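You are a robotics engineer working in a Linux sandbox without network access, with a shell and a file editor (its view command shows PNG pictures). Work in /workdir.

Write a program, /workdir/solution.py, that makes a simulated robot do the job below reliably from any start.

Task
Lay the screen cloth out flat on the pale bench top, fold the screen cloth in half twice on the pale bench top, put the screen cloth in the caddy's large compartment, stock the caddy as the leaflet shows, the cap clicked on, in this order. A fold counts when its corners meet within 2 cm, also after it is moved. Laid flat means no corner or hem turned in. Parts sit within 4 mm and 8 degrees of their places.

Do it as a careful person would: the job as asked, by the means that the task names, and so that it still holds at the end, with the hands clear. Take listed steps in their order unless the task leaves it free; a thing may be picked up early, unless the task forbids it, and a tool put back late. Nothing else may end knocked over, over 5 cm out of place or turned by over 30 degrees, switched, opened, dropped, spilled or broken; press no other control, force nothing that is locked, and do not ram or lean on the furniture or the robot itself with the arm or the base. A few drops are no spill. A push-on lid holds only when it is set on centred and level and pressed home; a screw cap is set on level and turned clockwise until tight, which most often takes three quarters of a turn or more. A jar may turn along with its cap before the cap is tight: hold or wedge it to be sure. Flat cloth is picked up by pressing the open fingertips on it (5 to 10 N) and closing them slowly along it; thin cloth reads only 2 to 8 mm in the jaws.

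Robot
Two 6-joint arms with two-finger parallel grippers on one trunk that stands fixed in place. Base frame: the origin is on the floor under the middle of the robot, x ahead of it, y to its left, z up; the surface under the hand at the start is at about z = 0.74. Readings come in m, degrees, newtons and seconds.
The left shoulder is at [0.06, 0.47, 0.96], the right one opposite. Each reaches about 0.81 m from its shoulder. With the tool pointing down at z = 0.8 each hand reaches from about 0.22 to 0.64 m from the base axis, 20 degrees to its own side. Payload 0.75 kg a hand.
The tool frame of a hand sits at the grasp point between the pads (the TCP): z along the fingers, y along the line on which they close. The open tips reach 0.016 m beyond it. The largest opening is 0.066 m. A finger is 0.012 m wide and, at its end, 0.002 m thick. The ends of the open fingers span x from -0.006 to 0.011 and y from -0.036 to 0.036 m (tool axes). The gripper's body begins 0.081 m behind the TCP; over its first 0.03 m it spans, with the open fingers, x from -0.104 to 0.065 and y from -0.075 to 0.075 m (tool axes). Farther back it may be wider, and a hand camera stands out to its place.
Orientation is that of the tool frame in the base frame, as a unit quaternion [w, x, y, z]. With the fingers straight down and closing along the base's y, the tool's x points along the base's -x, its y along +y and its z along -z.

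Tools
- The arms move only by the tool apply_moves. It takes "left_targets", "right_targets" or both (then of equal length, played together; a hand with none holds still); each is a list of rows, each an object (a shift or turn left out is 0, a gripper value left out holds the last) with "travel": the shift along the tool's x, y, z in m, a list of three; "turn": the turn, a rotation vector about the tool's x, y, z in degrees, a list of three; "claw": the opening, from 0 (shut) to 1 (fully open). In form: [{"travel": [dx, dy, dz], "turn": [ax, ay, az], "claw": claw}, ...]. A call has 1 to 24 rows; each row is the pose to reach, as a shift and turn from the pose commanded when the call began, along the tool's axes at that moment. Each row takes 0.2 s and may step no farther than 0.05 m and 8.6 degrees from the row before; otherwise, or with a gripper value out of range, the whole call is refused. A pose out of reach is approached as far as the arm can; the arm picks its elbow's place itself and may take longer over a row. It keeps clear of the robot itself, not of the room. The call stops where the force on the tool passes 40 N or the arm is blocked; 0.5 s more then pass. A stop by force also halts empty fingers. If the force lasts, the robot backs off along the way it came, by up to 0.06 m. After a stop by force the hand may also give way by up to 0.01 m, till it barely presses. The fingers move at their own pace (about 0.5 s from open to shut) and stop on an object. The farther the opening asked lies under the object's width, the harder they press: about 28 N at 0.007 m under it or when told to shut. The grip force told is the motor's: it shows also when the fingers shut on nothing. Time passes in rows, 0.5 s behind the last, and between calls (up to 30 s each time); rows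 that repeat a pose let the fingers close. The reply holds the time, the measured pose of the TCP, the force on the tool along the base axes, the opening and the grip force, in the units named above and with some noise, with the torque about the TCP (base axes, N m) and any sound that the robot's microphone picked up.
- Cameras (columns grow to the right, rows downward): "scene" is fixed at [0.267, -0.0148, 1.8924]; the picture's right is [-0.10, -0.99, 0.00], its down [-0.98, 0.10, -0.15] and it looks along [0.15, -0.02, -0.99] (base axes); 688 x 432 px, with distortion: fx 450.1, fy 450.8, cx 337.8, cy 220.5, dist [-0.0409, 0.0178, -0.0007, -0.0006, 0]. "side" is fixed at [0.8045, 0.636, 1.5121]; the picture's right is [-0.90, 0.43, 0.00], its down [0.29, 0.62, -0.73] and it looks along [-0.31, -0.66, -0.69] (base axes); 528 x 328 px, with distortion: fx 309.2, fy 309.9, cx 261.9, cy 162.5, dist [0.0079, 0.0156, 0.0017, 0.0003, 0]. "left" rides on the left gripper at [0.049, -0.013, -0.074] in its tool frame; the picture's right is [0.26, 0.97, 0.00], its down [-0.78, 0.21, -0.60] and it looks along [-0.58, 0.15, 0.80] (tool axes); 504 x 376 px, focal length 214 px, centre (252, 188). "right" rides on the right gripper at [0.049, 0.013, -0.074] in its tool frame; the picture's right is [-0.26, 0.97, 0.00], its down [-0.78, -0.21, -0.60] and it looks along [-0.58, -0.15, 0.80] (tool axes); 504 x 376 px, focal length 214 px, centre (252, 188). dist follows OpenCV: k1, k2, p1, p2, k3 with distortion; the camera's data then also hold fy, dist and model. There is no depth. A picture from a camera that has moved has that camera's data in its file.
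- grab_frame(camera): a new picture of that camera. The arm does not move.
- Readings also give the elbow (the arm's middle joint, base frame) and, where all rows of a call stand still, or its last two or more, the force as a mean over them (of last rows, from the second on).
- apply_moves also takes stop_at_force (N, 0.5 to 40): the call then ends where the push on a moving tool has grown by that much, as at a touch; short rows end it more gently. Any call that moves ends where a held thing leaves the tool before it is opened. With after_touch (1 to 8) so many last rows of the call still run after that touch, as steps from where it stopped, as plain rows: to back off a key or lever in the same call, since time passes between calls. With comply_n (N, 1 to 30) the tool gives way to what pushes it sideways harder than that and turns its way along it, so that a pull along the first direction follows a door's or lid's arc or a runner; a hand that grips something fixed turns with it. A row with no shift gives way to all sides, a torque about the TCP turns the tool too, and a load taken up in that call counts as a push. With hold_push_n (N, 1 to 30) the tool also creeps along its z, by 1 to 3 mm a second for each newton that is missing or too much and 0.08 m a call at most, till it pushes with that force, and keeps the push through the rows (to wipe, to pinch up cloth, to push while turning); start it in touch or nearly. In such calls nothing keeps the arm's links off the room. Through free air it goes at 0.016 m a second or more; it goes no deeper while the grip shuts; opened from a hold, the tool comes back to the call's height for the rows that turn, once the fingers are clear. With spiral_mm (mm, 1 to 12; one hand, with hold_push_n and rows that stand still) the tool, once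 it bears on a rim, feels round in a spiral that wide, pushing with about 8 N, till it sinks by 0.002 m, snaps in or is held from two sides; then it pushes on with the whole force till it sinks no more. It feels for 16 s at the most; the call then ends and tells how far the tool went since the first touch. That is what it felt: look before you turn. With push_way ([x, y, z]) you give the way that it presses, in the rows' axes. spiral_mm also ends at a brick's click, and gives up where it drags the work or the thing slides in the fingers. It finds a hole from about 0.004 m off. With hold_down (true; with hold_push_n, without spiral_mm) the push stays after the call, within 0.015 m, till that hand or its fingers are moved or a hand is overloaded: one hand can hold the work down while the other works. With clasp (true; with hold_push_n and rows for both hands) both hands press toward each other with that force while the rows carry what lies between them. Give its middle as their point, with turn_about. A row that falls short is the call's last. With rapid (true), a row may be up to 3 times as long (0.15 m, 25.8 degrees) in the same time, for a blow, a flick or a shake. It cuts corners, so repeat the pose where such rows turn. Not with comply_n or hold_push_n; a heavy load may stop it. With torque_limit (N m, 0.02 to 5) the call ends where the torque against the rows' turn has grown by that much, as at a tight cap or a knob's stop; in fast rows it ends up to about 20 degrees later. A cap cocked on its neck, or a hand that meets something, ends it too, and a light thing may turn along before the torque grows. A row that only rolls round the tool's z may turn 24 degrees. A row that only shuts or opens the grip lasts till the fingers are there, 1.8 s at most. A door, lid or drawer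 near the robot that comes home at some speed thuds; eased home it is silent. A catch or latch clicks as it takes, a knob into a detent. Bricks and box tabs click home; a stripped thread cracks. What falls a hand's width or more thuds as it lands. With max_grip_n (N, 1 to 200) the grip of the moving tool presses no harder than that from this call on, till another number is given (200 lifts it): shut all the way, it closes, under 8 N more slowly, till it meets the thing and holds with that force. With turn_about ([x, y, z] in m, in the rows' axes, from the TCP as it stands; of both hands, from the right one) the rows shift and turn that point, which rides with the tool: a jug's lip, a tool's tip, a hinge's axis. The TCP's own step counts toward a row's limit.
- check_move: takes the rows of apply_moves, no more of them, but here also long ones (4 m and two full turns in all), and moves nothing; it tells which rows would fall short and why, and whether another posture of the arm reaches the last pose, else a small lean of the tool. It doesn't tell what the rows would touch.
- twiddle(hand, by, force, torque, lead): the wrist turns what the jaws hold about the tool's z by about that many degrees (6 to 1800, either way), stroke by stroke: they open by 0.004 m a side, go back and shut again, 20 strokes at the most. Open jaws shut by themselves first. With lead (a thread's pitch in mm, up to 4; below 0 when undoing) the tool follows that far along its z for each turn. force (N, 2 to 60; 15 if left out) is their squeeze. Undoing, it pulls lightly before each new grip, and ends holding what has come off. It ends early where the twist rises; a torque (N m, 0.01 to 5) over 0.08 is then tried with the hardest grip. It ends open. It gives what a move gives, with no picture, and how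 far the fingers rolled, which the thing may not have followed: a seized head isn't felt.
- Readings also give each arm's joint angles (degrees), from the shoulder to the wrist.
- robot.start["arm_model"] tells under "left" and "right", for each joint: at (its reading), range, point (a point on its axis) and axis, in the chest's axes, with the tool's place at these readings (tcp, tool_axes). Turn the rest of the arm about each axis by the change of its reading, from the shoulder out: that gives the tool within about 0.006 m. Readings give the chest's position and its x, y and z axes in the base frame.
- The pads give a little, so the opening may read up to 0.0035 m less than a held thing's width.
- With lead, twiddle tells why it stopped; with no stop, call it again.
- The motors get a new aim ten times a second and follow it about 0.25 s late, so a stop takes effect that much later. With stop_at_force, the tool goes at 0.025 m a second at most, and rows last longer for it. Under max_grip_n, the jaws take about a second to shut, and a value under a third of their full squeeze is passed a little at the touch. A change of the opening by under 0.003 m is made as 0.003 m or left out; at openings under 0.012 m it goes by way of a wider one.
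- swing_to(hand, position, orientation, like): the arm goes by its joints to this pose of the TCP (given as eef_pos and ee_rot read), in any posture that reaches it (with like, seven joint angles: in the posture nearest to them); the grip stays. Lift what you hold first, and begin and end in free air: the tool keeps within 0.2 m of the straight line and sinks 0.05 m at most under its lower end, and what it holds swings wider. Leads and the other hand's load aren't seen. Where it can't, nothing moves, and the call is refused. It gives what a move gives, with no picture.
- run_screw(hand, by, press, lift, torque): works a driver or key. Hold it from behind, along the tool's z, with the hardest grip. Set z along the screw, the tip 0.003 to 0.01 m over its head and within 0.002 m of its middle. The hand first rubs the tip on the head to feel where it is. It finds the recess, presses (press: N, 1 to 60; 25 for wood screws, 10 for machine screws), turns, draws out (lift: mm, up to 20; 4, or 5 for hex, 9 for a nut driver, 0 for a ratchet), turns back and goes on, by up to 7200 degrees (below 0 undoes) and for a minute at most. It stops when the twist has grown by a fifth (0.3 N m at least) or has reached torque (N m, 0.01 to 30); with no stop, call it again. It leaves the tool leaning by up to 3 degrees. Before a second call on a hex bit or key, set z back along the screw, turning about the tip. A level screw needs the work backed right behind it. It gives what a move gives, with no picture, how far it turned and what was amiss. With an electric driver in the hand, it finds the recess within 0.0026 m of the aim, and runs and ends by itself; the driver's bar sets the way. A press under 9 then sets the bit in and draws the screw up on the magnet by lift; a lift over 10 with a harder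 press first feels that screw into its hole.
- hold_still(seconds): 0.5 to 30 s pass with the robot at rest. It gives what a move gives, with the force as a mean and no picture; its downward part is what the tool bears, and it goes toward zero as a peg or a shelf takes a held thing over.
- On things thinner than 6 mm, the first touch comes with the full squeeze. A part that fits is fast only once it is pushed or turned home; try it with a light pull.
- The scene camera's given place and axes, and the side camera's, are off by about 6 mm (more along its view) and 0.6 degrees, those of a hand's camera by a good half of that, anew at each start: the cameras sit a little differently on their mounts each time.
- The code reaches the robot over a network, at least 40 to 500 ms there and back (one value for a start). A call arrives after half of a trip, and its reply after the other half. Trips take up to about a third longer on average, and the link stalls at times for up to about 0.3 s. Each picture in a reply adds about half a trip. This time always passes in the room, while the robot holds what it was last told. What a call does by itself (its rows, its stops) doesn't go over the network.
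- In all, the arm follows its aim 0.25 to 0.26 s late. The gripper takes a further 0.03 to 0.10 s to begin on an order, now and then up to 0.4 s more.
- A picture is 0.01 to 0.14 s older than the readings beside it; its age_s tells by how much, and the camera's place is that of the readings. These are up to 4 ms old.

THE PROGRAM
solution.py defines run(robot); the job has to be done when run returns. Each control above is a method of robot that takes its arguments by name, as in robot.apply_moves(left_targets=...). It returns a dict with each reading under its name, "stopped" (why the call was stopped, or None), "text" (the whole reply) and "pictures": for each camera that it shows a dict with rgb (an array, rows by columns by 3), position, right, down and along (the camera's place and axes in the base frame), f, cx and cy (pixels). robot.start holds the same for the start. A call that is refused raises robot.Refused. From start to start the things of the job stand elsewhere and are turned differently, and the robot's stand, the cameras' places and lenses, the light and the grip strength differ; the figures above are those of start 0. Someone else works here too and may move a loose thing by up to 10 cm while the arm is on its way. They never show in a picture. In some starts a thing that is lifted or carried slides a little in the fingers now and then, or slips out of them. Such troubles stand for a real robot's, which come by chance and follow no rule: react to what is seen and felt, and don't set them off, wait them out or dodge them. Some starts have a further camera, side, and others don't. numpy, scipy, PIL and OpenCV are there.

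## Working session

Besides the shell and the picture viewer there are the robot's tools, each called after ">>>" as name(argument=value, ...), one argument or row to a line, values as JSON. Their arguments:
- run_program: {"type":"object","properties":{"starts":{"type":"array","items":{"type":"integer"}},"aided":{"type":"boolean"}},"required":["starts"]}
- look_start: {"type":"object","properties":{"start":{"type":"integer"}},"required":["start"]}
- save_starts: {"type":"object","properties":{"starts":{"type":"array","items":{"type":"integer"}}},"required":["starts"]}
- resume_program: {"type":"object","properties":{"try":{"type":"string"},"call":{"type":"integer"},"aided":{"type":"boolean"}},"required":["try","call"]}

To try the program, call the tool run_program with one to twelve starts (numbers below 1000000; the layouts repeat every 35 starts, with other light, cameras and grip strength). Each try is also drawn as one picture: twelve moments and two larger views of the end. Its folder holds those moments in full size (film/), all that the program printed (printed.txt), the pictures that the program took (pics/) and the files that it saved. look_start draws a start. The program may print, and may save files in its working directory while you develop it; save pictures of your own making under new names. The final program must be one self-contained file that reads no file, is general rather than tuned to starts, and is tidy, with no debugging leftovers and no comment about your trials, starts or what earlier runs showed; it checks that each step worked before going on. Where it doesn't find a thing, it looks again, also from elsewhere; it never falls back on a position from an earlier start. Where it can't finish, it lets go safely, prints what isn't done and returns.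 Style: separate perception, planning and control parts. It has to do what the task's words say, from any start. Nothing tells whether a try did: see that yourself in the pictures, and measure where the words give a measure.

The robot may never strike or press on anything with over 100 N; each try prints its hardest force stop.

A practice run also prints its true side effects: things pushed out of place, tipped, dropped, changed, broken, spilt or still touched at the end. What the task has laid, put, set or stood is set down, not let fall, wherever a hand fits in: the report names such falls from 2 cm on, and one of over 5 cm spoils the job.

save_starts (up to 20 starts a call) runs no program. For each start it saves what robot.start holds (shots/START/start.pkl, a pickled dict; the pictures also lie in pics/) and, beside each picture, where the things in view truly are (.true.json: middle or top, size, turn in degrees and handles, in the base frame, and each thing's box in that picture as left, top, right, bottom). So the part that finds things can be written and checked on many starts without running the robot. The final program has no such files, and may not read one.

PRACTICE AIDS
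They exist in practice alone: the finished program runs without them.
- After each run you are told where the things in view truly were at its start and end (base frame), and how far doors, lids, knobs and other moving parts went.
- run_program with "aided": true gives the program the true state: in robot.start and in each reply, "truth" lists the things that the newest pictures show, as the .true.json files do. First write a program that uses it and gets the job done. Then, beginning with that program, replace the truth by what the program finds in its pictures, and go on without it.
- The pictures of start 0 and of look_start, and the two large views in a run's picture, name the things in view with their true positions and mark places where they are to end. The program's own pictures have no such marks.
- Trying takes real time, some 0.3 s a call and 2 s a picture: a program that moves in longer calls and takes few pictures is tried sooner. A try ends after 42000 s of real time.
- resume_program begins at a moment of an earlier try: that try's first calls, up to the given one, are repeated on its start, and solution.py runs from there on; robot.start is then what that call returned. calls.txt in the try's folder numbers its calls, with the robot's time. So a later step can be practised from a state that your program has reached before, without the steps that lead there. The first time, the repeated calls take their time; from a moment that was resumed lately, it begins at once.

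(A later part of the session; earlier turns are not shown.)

```bash
cd /workdir/dev; for s in 163 164 165 166 167 168 169 170 171 172 173 174; do echo -n "$s: "; grep "F2 plan\|REGRIP\|MISHAP\|hold \[.*,\|LAYERS\|DID fp" ../runs/111_start$s/log.txt | awk '/F2 plan/{on=1;printf " | "} on&&/REGRIP/{printf "R%.1f ",$4*1000} on&&/hold/{printf "H%s%s ",$4,$5} on&&/MISHAP/{printf "X(%s %s %s %s) ",$5,$6,$7,$8; on=0} /DID fp/{printf "fp "} /upset/{printf "UPSET "} on&&/LAYERS/{for(i=1;i<=NF;i++) if($i=="max") printf "=%s",$(i+1); on=0}'; echo; done; ls ../runs/111_start171/*ridge* | head -30; rm -f ../view/a.png; python3 z.py 3 '111_start171/s2[56]*ridge*' '111_start171/s3[56]*ridge*'
```

```text
163:  | X(fingers have not caught) fp  | H[0.0044,0.0048] =16 | X(layer has slipped out) fp  | R7.8 H[0.0048,0.0051] =42
164:  | R9.6 R9.6 X(fingers do not get) fp  | R9.7 R3.7 X(fingers do not get) fp 
165:  | H[0.0034,0.0043] =47 | H[0.0034,0.0043] =13
166:  | H[0.0048,0.0048] =12 | H[0.003,0.0051] =11
167:  | X(layer has slipped out) fp  | H[0.0055,0.0051] =11 | R2.5 R3.0 X(fingers do not get) UPSET  | X(fingers have not caught) fp  | X(layer has slipped out) fp  | X(fingers have not caught) fp 
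168:  | H[0.0052,0.0042] =15 | R3.0 H[0.0036,0.0048] =107 | R7.6 H[0.0054,0.0064] =71 | H[0.0036,0.005] =38
169:  | H[0.0048,0.0041] =14 | R3.9 H[0.0046,0.0048] =58
170:  | H[0.0032,0.004] =19 | H[0.0029,0.004] =47
171:  | R2.6 R2.9 X(fingers do not get) UPSET  | R3.2 R2.9 X(fingers do not get) UPSET  | R3.5 R2.9 X(fingers do not get) UPSET  | R2.9 R2.9 X(fingers do not get) UPSET  | R3.5 R2.9 X(fingers do not get) UPSET  | X(fingers have not caught) fp  | H[0.0049,0.0041] =50 | H[0.0049,0.0064] =50
172:  | H[0.0032,0.0048] =17
173:  | R7.6 H[0.0043,0.0043] =29
174:  | H[0.0031,0.0042] =11 | X(layer has slipped out) fp  | H[0.0044,0.0047] =48 | H[0.0044,0.0047] =17
../runs/111_start171/s1076_ridge_r.jpg
../runs/111_start171/s1077_ridge_s.jpg
../runs/111_start171/s260_ridge_r.jpg
../runs/111_start171/s261_ridge_s.jpg
../runs/111_start171/s265_ridge_r.jpg
../runs/111_start171/s269_ridge_r.jpg
../runs/111_start171/s362_ridge_r.jpg
../runs/111_start171/s363_ridge_s.jpg
../runs/111_start171/s367_ridge_r.jpg
../runs/111_start171/s371_ridge_r.jpg
../runs/111_start171/s495_ridge_r.jpg
../runs/111_start171/s496_ridge_s.jpg
../runs/111_start171/s500_ridge_r.jpg
../runs/111_start171/s504_ridge_r.jpg
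../runs/111_start171/s599_ridge_r.jpg
../runs/111_start171/s600_ridge_s.jpg
../runs/111_start171/s604_ridge_r.jpg
../runs/111_start171/s608_ridge_r.jpg
../runs/111_start171/s703_ridge_r.jpg
../runs/111_start171/s704_ridge_s.jpg
../runs/111_start171/s708_ridge_r.jpg
../runs/111_start171/s712_ridge_r.jpg
../runs/111_start171/s910_ridge_r.jpg
../runs/111_start171/s911_ridge_s.jpg
```

View /workdir/view/a.png

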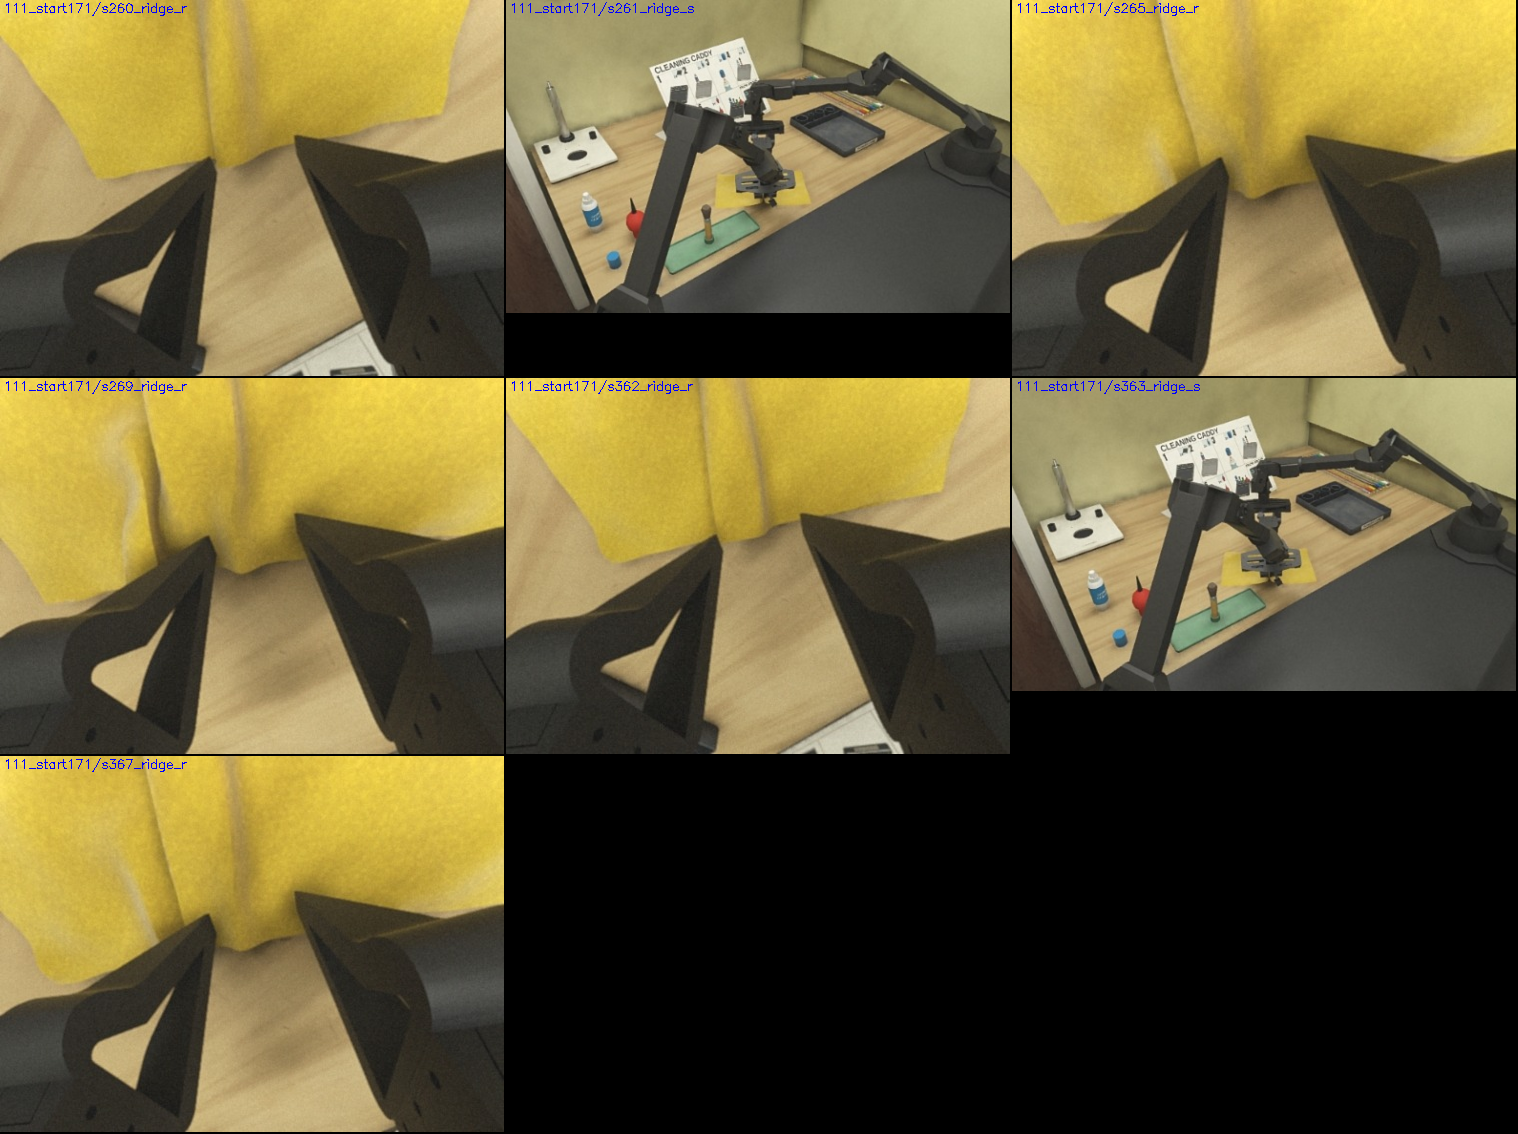

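```bash
cd /workdir/dev; ls ../runs/*/s*_ridge_r.jpg | cut -d/ -f3 | cut -d_ -f1 | sort -n | uniq -c; cat a70.py; cat f2.py; grep -l "ridge" a*.py
```

```text
      1 077
      1 083
     17 084
      1 085
      1 086
     18 103
     22 104
     11 108
     20 109
     31 110
     51 111
# hand views of the cap: standing vs lying fits
from a23 import *
import json,os
from PIL import Image
def handview(d,n):
    N=[int(l.split()[0]) for l in open(d+'/calls.txt') if 'grab_frame' in l]; F=sorted((g for g in glob.glob(d+'/pics/*.json') if '/000_' not in g),key=lambda g:int(os.path.basename(g).split('_')[0]))
    f=[g for g in F[N.index(n):][:1] if 'scene' not in g]
    if not f: return None
    f=f[0]; side=f.split('_')[-1][:-5]; p=json.load(open(f)); V=View({**p,'rgb':np.array(Image.open(f[:-4]+'png').convert('RGB')).astype(np.float32)})
    e=ArmErrors(side); e.values=pickle.load(open(d+'/ready.pkl','rb'))['arms'][side]['e']
    axes=V.pose.axes@CAMERA_AXES[side].T; V.joints=inverse(side,Pose(V.pose.place-axes@CAMERA_PLACE[side],axes)); V.pose=e.camera_pose(V.joints); V.hidden=finger_mask(V,e.camera_on_hand(),0.066); return V
if __name__=='__main__':
  I=[]
  for d in sorted(glob.glob('/workdir/runs/10[348]_start*')):
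    k=0
    for l in open(d+'/log.txt'):
        m=re.match(r'\[(\d+) t\d+\] hand sees pump cap (\[.*?\]) tilt (\d+).*TRUE\((\[.*?\]) foot \S+ tilt (\d+)',l)
        if not m or k>=(4 if int(m[5])>45 else 1): continue
        V=handview(d,int(m[1])); k+=1
        if V is None: continue
        c=np.array(eval(m[2]))[:2]/1000
        s=fit_resting(V,resting(CAP,c,BENCH_Z),BENCH_Z); L=max((fit_resting(V,resting(CAP,c,BENCH_Z,b),BENCH_Z) for b in (0,45,90,135)),key=lambda f:agreement(V,f.pieces())[0]*f.score)
        print(d[14:],m[1],'true tilt',m[5],*['| %.0f %.2f cr1 %.2f cr2 %.2f'%(agreement(V,f.pieces())[0]*f.score,f.score,crispness(V,f,1),crispness(V,f,2)) for f in (s,L)])
        p=V.project(s.middle).astype(int); im=cv2.resize(cv2.getRectSubPix(V.rgb.astype(np.uint8),(70,70),tuple(map(float,p))),None,fx=3,fy=3,interpolation=cv2.INTER_CUBIC); cv2.putText(im,d[14:]+' '+m[5],(2,12),0,.45,(255,0,0)); I.append(im)
  I+=[0*I[0]]*(-len(I)%8); Image.fromarray(np.vstack([np.hstack(I[k:k+8]) for k in range(0,len(I),8)])).save('/workdir/view/a.png')
import sys,glob,re
for d in sorted(glob.glob('/workdir/runs/%s_start*'%sys.argv[1]),key=lambda s:int(s.split('start')[1])):
    on=False
    for l in open(d+'/log.txt'):
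        if 'F2 plan' in l: on=True; print(d.split('start')[1],l.split()[0][1:],l.split('F2 plan')[1].strip(),end=': '); n=0
        elif not on: continue
        elif 'pinched' in l: print('P%.0f'%(1e4*float(re.search(r', (0\.\d+), \[',l)[1])),end=' ')
        elif '] hold' in l and n==0: print('h'+'/'.join('%.0f'%(1e4*float(x)) for x in l.split('[')[-1][:-2].split(',')),end=' ')
        elif 'LAYERS' in l:
            s=re.sub(r'\[ ','[',re.sub(' +',' ',l.split('LAYERS')[1].strip()))
            if n==0 or s!=last: print('\n     ',s,end='')
            n+=1; last=s
        elif 'STEP' in l or 'MISHAP' in l: on=False; print(' OK' if 'True' in l else '')
a37.py
a47.py
```

```bash
cd /workdir/dev; cat > a86.py <<'E'
# ridge views (right hand at 60 mm), rectified, with outcome
from a70 import *
def episodes(runs):
  E=[]
  for d in sorted(sum((glob.glob('/workdir/runs/%s_start*'%r) for r in runs),[])):
    cur=None
    for l in open(d+'/log.txt'):
        m=re.match(r'\[(\d+) t',l)
        if not m: continue
        n=int(m[1])
        if 'F2 plan' in l:
            m=re.search(r'plan (\[.*?\]) (-?\d+)',l); cur=dict(d=d,n=n,first=np.array(eval(m[1]))/1000,yaw=int(m[2]),R=[],H=None,res=None); E.append(cur)
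        elif cur is None: continue
        elif 'pinched' in l: cur['P']=float(re.search(r', (0\.\d+), \[',l)[1])
        elif 'REGRIP' in l: cur['R'].append(float(l.split()[-1]))
        elif '] hold' in l and ',' in l: cur['H']=eval(l.split('hold')[1])
        elif 'LAYERS' in l:
            g=lambda k:np.array(re.search(k+r' \[(.*?)\]',l)[1].split(),int); cur.update(res=int(re.search(r'max (\d+)',l)[1]),u=g('u'),v=g('v'),z=g('z'),end=n); cur=None
        elif 'MISHAP' in l: cur['end']=n; cur=None
  out=[]
  for e in E:
    c=[k for k in (int(re.search(r'/s(\d+)_',f)[1]) for f in glob.glob(e['d']+'/s*_ridge_r.jpg')) if e['n']<k<e.get('end',0)]
    if c: e['call']=min(c); out.append(e)
  return out
def rectified(e,z=BENCH_Z+0.008):
    V=handview(e['d'],e['call']); er=ArmErrors('right'); er.values=pickle.load(open(e['d']+'/ready.pkl','rb'))['arms']['right']['e']
    hand=er.hand_pose(V.joints); tip=hand.tip[:2]
    a,c=np.mgrid[0.04:-0.075:-0.0008,0.06:-0.06:-0.0008]
    P=at_height(tip+np.dstack([a,c])@rot_z(e['yaw'])[:2,:2].T,z)
    return V,tip,cv2.remap(V.rgb.astype(np.float32),V.project(P).astype(np.float32),None,cv2.INTER_CUBIC)
if __name__=='__main__':
    E=episodes(sys.argv[1].split(',')); I=[]
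    E.sort(key=lambda e:e['res'] or 200)
    for e in E[int(sys.argv[2]):int(sys.argv[3])]:
        V,tip,im=rectified(e); im=np.clip((im-np.median(im[60:120],axis=(0,1)))*2.2+[200,180,80],0,255).astype(np.uint8)
        for x in (50,100): cv2.line(im,(x,46),(x,54),(0,0,255))
        cv2.putText(im,'%s %s'%(e['d'][-3:],e['res']),(2,11),0,.42,(255,0,0)); cv2.putText(im,'%.1f'%(1000*(e['R']+[(e['H'] or [0,0])[1]])[0]),(110,11),0,.42,(255,0,0)); I.append(im)
    print(len(E)); I+=[0*I[0]]*(-len(I)%10); Image.fromarray(np.vstack([np.hstack(I[k:k+10]) for k in range(0,len(I),10)])).save('/workdir/view/a.png')
E
grep -n "    def " ../src/21_calibration.py ../src/10_geometry.py | head -30; rm -f ../view/a.png; python3 a86.py 103,104,108,109,110,111 0 70
```

```text
../src/21_calibration.py:42:    def __init__(self, scene):
../src/21_calibration.py:49:    def from_above(view, grid, pose):
../src/21_calibration.py:57:    def band_pass(shade, valid, band):
../src/21_calibration.py:62:    def window(self, pose, radius):
../src/21_calibration.py:69:    def search(self, view, pose):
../src/21_calibration.py:86:    def register(self, view, pose, bands=BANDS):
../src/21_calibration.py:118:    def sensitivity(slopes, rays):
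../src/21_calibration.py:148:    def arm_misfits(side, values, scene_step):
../src/21_calibration.py:153:    def misfit(x):
../src/10_geometry.py:81:    def point(self, local):
../src/10_geometry.py:84:    def local(self, point):
../src/10_geometry.py:87:    def shifted(self, shift):
../src/10_geometry.py:91:    def tip(self):
../src/10_geometry.py:95:    def with_tip(tip, axes):
../src/10_geometry.py:108:    def beside(self, points):
../src/10_geometry.py:113:    def distance(self, points):
../src/10_geometry.py:117:    def place(self, local):
../src/10_geometry.py:120:    def hollow(self, floor, wall=0.003):
../src/10_geometry.py:126:    def border(self, margin, count=40):
../src/10_geometry.py:131:    def corners(self):
../src/10_geometry.py:170:    def joint_errors(self, joints):
../src/10_geometry.py:175:    def true_pose(self, joints):
../src/10_geometry.py:178:    def motor_angles(self, pose):
../src/10_geometry.py:182:    def camera_on_hand(self):
../src/10_geometry.py:186:    def camera_pose(self, joints):
../src/10_geometry.py:202:    def __init__(self, picture):
../src/10_geometry.py:213:    def without(self, mask):
../src/10_geometry.py:220:    def unmasked(self):
../src/10_geometry.py:225:    def distort(self, xy):
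../src/10_geometry.py:235:    def project(self, points, pose=None):Traceback (most recent call last):
  File "/workdir/dev/a86.py", line 35, in <module>
    V,tip,im=rectified(e); im=np.clip((im-np.median(im[60:120],axis=(0,1)))*2.2+[200,180,80],0,255).astype(np.uint8)
             ~~~~~~~~~^^^
  File "/workdir/dev/a86.py", line 27, in rectified
    hand=er.hand_pose(V.joints); tip=hand.tip[:2]
         ^^^^^^^^^^^^
AttributeError: 'ArmErrors' object has no attribute 'hand_pose'
```

```bash
cd /workdir/dev; sed -i 's/er.hand_pose/er.true_pose/' a86.py; rm -f ../view/a.png; python3 a86.py 103,104,108,109,110,111 0 70
```

```text
127
```

View /workdir/view/a.png

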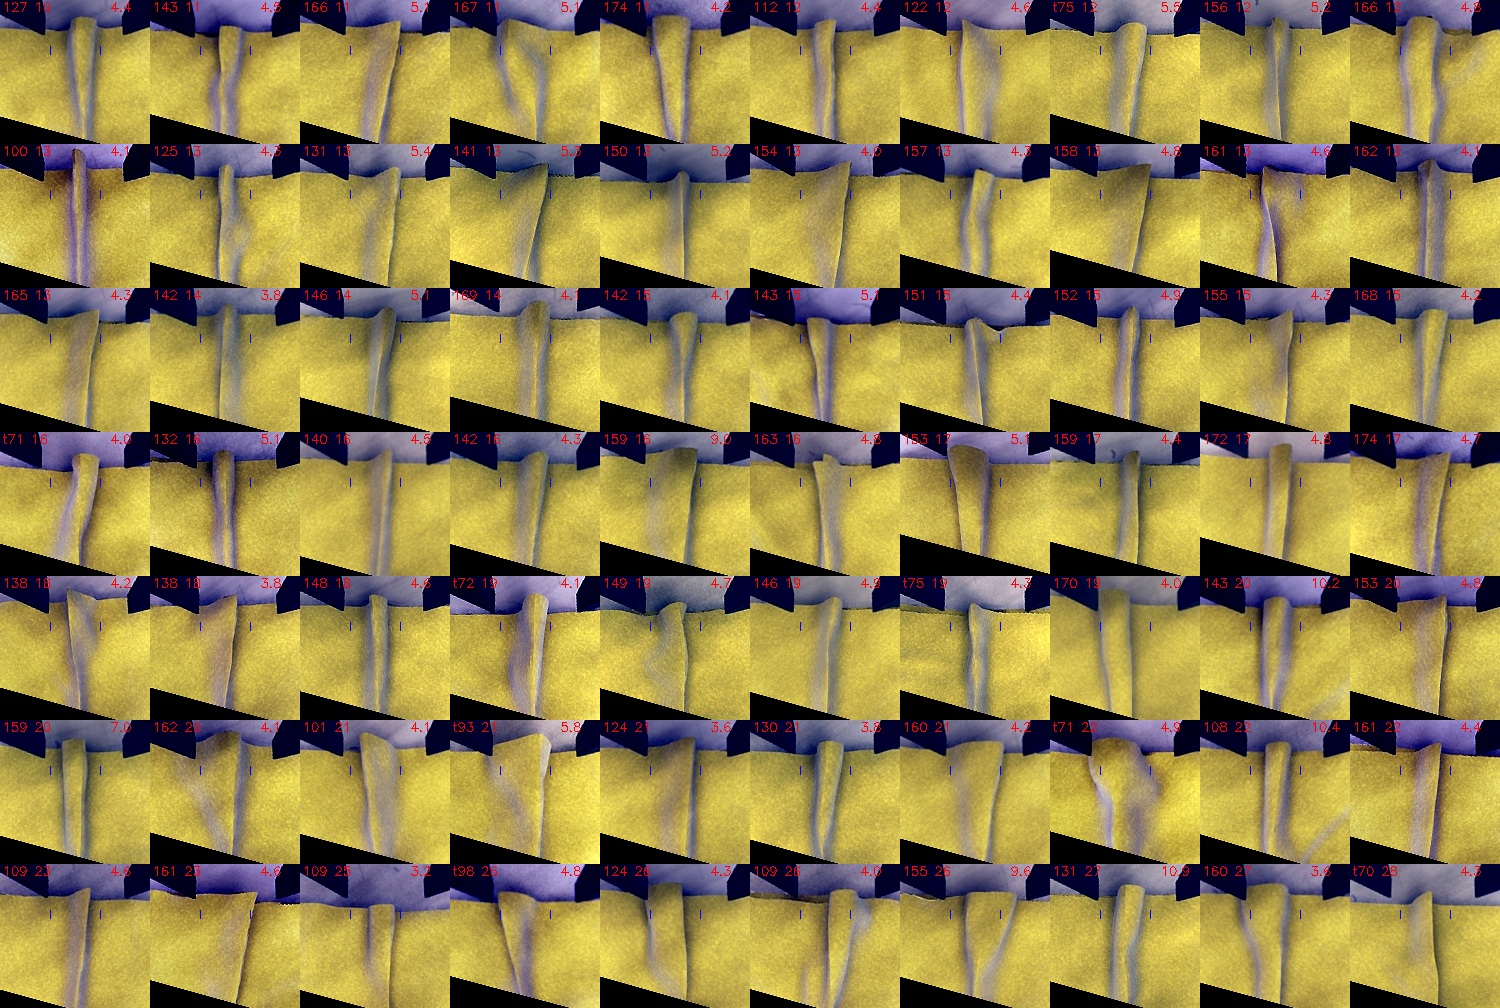

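```bash
cd /workdir/dev; rm -f ../view/a.png; python3 a86.py 103,104,108,109,110,111 70 140
```

```text
127
```

View /workdir/view/a.png

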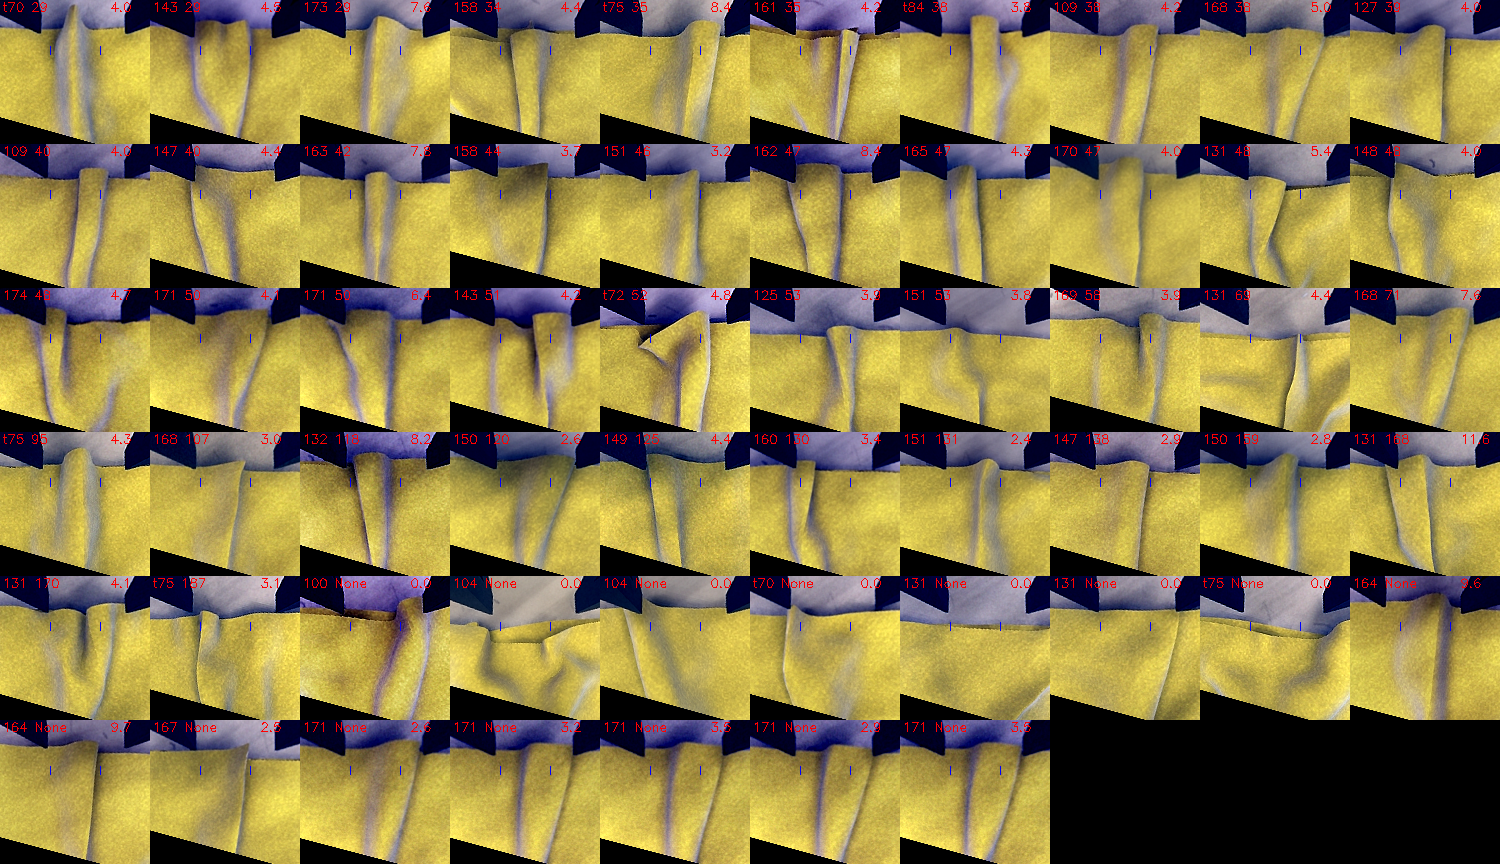

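```bash
cd /workdir/dev; python3 - <<'E'
from ed import sub
sub('src/34_plan_folds.py',("yaw, tilt - 37, 0.04, roll=roll)}","yaw, tilt - 37, 0.064, roll=roll)}"))
sub('src/64_fold_jobs.py',("abs(bench.cloth.share - 0.5) < 0.06","abs(bench.cloth.share - 0.5) < 0.08"))
s=open('/workdir/src/51_cloth_skills.py').read()
a=s.index('def take_ridge'); b=s.index('def scoop')
s=s[:a]+'''def take_ridge(rig, side, grip, choosy):
    """Close the fingers on the ridge that the other hand has drawn, just above the cloth that lies flat."""
    rig.travel({side: beside_ridge(rig.errors[side], grip)}, openings={side: grip.opening})
    rig.move(side, grip.above(0.06))
    film(rig, "ridge", [side])  #D
    rig.move(side, grip.above(0.01), speed=0.08)
    close_slowly(rig, {side: grip})
    if choosy and rig.arms[side].width < WHOLE_RIDGE:
        log('REGRIP', rig.arms[side].width)  #D
        release(rig, SIDES)
        raise Mishap("the fingers have not got both layers of the ridge")
    check_hold(rig, SIDES)


'''+s[b:]
s=s.replace("WHOLE_RIDGE = 0.00395 ","WHOLE_RIDGE = 0.00355 ")
open('/workdir/src/51_cloth_skills.py','w').write(s)
E
grep -n "def mk" -A4 a66.py; cat > a87.py <<'E'
# caddy corner views
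from a23 import *
from PIL import Image
def mk(v):
    V=View.__new__(View); V.rgb=v['rgb'].astype(np.float32); V.pose=Pose(v['place'],v['axes']); V.focal=v['focal']; V.centre=v['centre']; V.distortion=v['dist']; V.hidden=v['hidden']; V.cache={}; return V
def samples(runs='11[1-9]'):
    S=[]
    for f in sorted(glob.glob('/workdir/runs/%s_start*/v*.pkl'%runs)):
        d=pickle.load(open(f,'rb')); d['C']=np.array(d['truth']['screen cloth']['own_corners']); d['gap']=cdist(d['C'],d['C']).max(); d['gap2']=cdist(d['C'][:,:2],d['C'][:,:2]).max(); d['name']=f.split('start')[1][:-4]
        d['V']={k:mk(v) for k,v in d['views'].items()}; d['S']=mk(d['sview']); S.append(d)
    return S
if __name__=='__main__':
    S=samples(); R=[]
    print([(d['name'],round(1000*d['gap']),round(1000*d['gap2'])) for d in S])
    for d in eval('S[%s]'%sys.argv[1]):
        row=[]
        for k,V in d['V'].items():
            c=V.project(at_height(d['corner']-0.01,0.755)); h=0.045*214/length(V.pose.place-at_height(d['corner'],0.75)); s=100/h
            M=np.array([[s,0,100-s*c[0]],[0,s,85-s*c[1]]]); im=cv2.warpAffine(V.rgb,M,(200,170),flags=cv2.INTER_CUBIC).clip(0,255).astype(np.uint8)
            for p in V.project(d['C']): cv2.circle(im,tuple(int(x) for x in M@np.r_[p,1]),2,(255,0,0),-1)
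            im=np.ascontiguousarray(im[::-1,::-1]); cv2.putText(im,'%s %.0f'%(d['name'],1000*d['gap']) if k=='top' else str(k),(2,12),0,.42,(255,255,255)); row.append(im)
        R.append(np.hstack(row))
    Image.fromarray(np.vstack(R)).save('/workdir/view/a.png')
E
rm -f ../view/a.png; python3 a87.py 0:28:4
```

```text
3:def mk(v):
4-    V=View.__new__(View); V.rgb=v['rgb']; V.pose=Pose(v['place'],v['axes']); V.focal=v['focal']; V.centre=v['centre']; V.distortion=v['dist']; V.cache={}; V.hidden=v['hidden']; V.joints=None; return V
5-def shadow(view,corner,way):
6-    along, across = np.mgrid[-0.04:0.03:0.001, -0.03:0.03:0.001]
7-    pixels = view.project(at_height(corner + np.dstack([along, across]) @ rot_z(way)[:2, :2].T, CLOTH_Z))
[('163/v0424', 15, 13), ('163/v0448', 17, 16), ('163/v0472', 17, 17), ('163/v0496', 17, 17), ('165/v1070', 12, 7), ('165/v1094', 13, 7), ('165/v1118', 14, 12), ('165/v1142', 14, 10), ('166/v0503', 8, 6), ('166/v0527', 13, 12), ('166/v0551', 14, 13), ('166/v0575', 18, 17), ('166/v0855', 8, 6), ('166/v0879', 10, 7), ('166/v0903', 12, 9), ('166/v0927', 9, 6), ('167/v0369', 12, 11), ('167/v0393', 12, 10), ('167/v0417', 22, 22), ('167/v0441', 32, 32), ('168/v0319', 9, 7), ('168/v0343', 14, 13), ('168/v0367', 13, 12), ('168/v0391', 13, 12), ('169/v0449', 9, 9), ('169/v0473', 12, 9), ('169/v0497', 11, 9), ('169/v0521', 13, 13), ('172/v0587', 18, 9), ('172/v0611', 22, 12), ('172/v0635', 23, 17), ('172/v0659', 22, 13), ('174/v0369', 12, 8), ('174/v0393', 9, 5), ('174/v0417', 12, 8), ('174/v0441', 17, 15), ('174/v1124', 20, 14), ('174/v1148', 23, 12), ('174/v1172', 22, 12), ('174/v1196', 23, 13)]
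```

View /workdir/view/a.png

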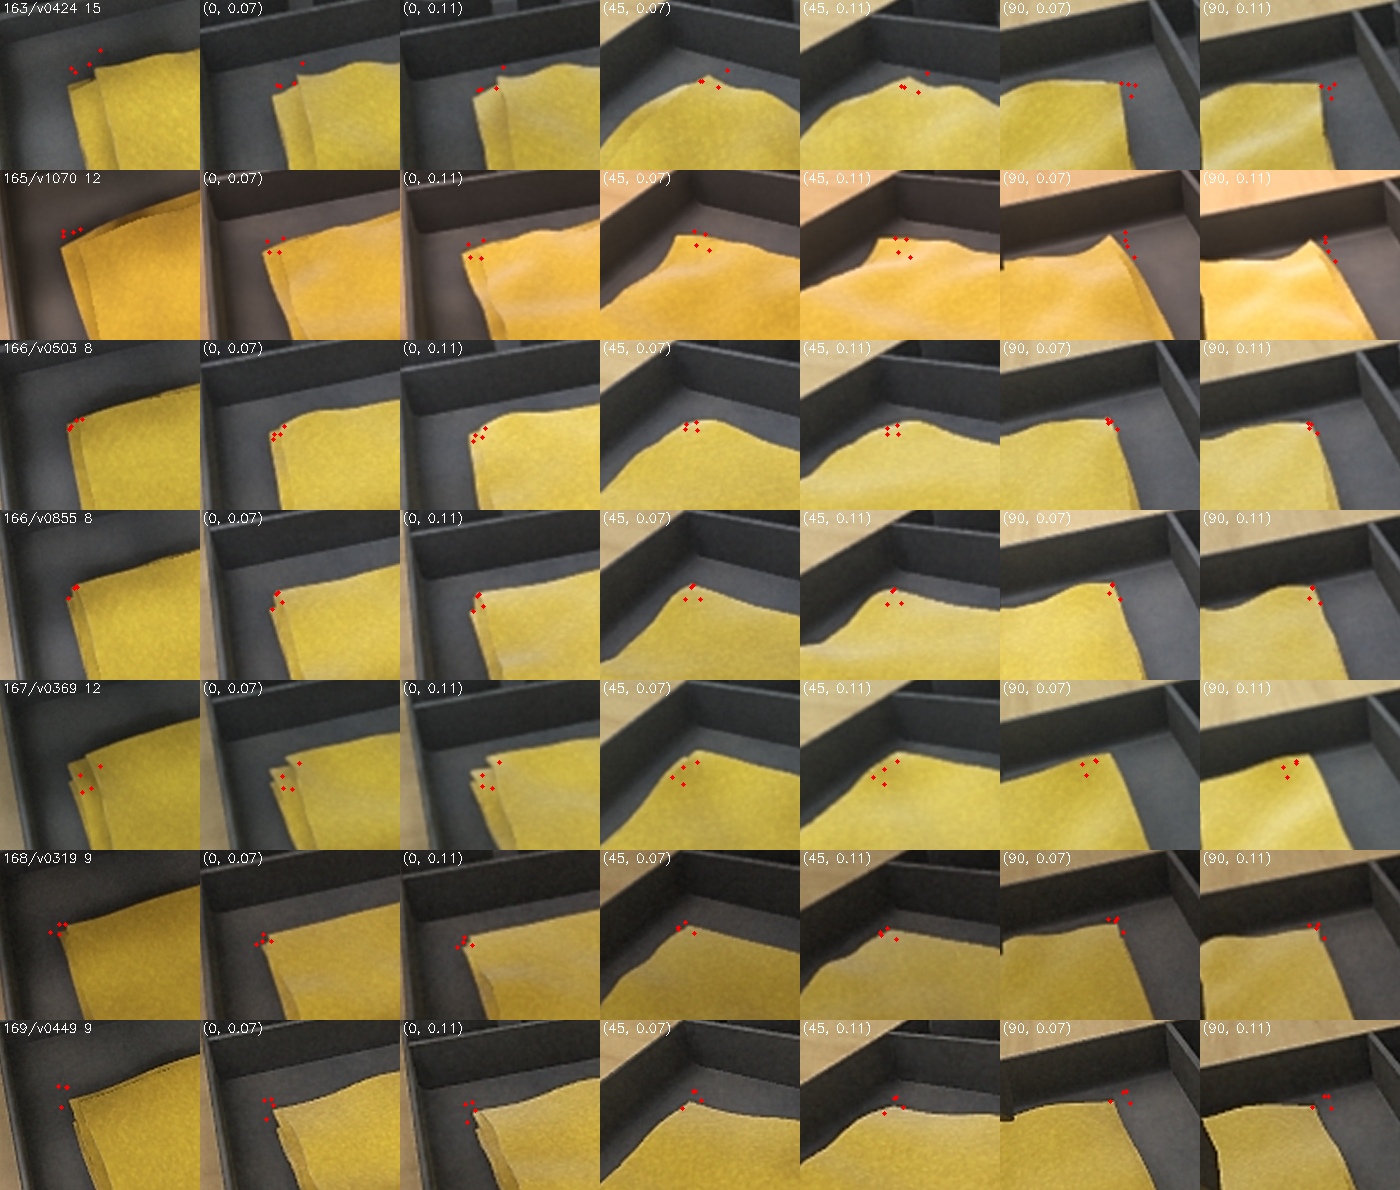

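```bash
cd /workdir/dev; sed -i "s/for d in eval('S\[%s\]'%sys.argv\[1\]):/for d in [S[i] for i in eval('np.r_[%s]'%sys.argv[1])]:/" a87.py; rm -f ../view/a.png; python3 a87.py 11,18,19,28,30,36,37 >/dev/null
```

```text
(no output)
```

View /workdir/view/a.png

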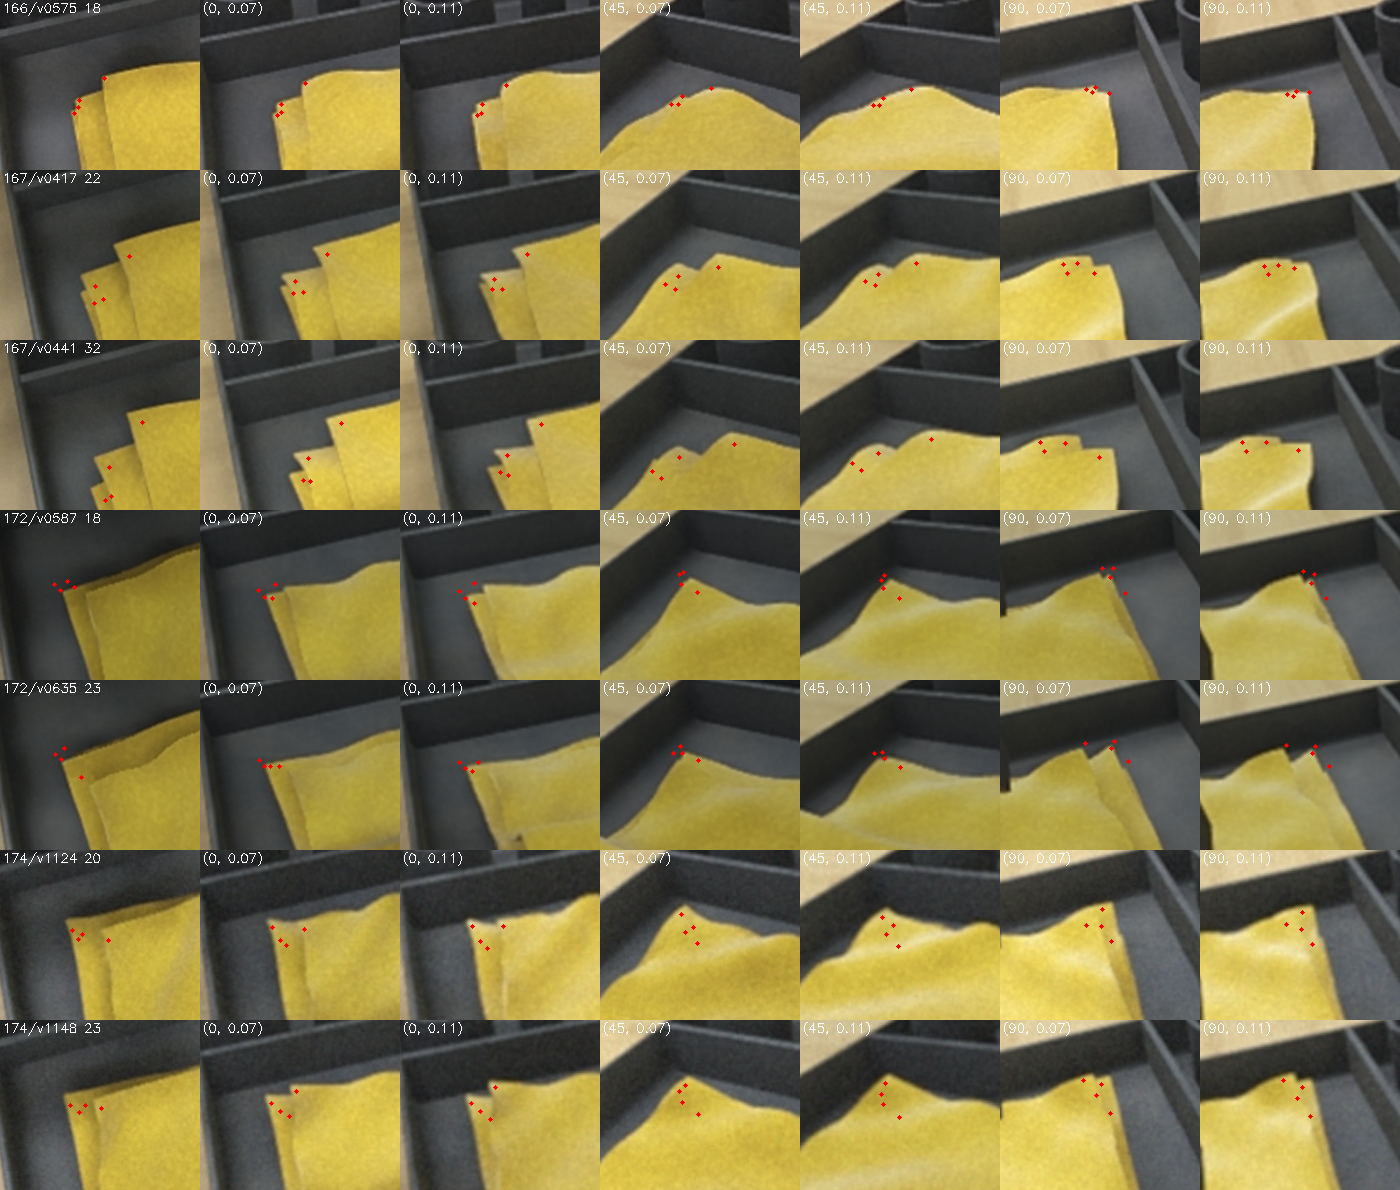

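```bash
cd /workdir/dev; cat > a88.py <<'E'
from a87 import *
Z=0.752
def sil(V,c):
    a,b=np.mgrid[-0.05:0.045:0.0005,-0.05:0.045:0.0005]; P=at_height(c+np.dstack([a,b]),Z); px=V.project(P)
    y=sample(yellowness(V),px); L=sample(tints(V)[...,2],px); ref=np.median(L[(a<-0.025)&(b<-0.025)])
    m=blobs(((y>0.15)&(L>ref-0.75))|((a<-0.035)&(b<-0.035)))[0]; return np.dstack([a,b])[m],(L-ref)[m],shrink(m,3)[m]
def feats(d):
    c=d['corner']; F={}
    for k,V in d['V'].items():
        p,L,inner=sil(V,c); tip=lambda w:p[(p@direction(w)).argmax()]
        t=tip(45); s=(c+t-V.pose.place[:2])/(V.pose.place[2]-Z)
        F[k]=dict(jut=t@direction(45),slant=s@direction(45),sp=length(tip(20)-tip(70)),lack=((p@direction(15)).max()+(p@direction(75)).max()-2*np.cos(np.pi/6)*(t@direction(45)))*2,dim=-np.percentile(L[inner&(length(p-t)<0.02)],20),
                  j0=(p@direction(25)).max(),s0=s@direction(25),j9=(p@direction(65)).max(),s9=s@direction(65))
    return F
if __name__=='__main__':
  for d in samples():
    F=feats(d); r=lambda a,b,j='jut',s='slant':1000*(Z-0.744+(F[a][j]-F[b][j])/(F[a][s]-F[b][s])); C=d['C']; z=np.sort(C[:,2]-0.744); t=C[C[:,2].argmax()]
    cu=see_curl((d['S'],d['V'][45,0.07]),d['corner'],45)
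    print(d['name'],'gap %2.0f %2.0f ztop %2.0f in %2.0f lat %2.0f |'%(1000*d['gap'],1000*d['gap2'],1000*z[-1],1000*((C[:,:2]-t[:2])@direction(45)).max(),1000*np.ptp(C[:,:2]@direction(135))),
      'rise',' '.join('%4.1f'%x for x in (r((45,0.07),'top'),r((45,0.11),'top'),r((45,0.11),(45,0.07)),r((0,0.11),'top','j0','s0'),r((90,0.11),'top','j9','s9'),1000*cu.top_rise-4)),'| sp',' '.join('%2.0f'%(1000*f['sp']) for f in F.values()),'| lack',' '.join('%2.0f'%(1000*f['lack']) for f in F.values()),'| dim %.2f %.2f'%(F['top']['dim'],F[0,0.07]['dim']),'lee',lee(Outline(d['outline'])))
E
python3 a88.py
```

```text
Traceback (most recent call last):
  File "/workdir/dev/a88.py", line 20, in <module>
    'rise',' '.join('%4.1f'%x for x in (r((45,0.07),'top'),r((45,0.11),'top'),r((45,0.11),(45,0.07)),r((0,0.11),'top','j0','s0'),r((90,0.11),'top','j9','s9'),1000*cu.top_rise-4)),'| sp',' '.join('%2.0f'%(1000*f['sp']) for f in F.values()),'| lack',' '.join('%2.0f'%(1000*f['lack']) for f in F.values()),'| dim %.2f %.2f'%(F['top']['dim'],F[0,0.07]['dim']),'lee',lee(Outline(d['outline'])))
                                                                                                                                                                                                                                                                                                                                                                          ^^^
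NameError: name 'lee' is not defined
```

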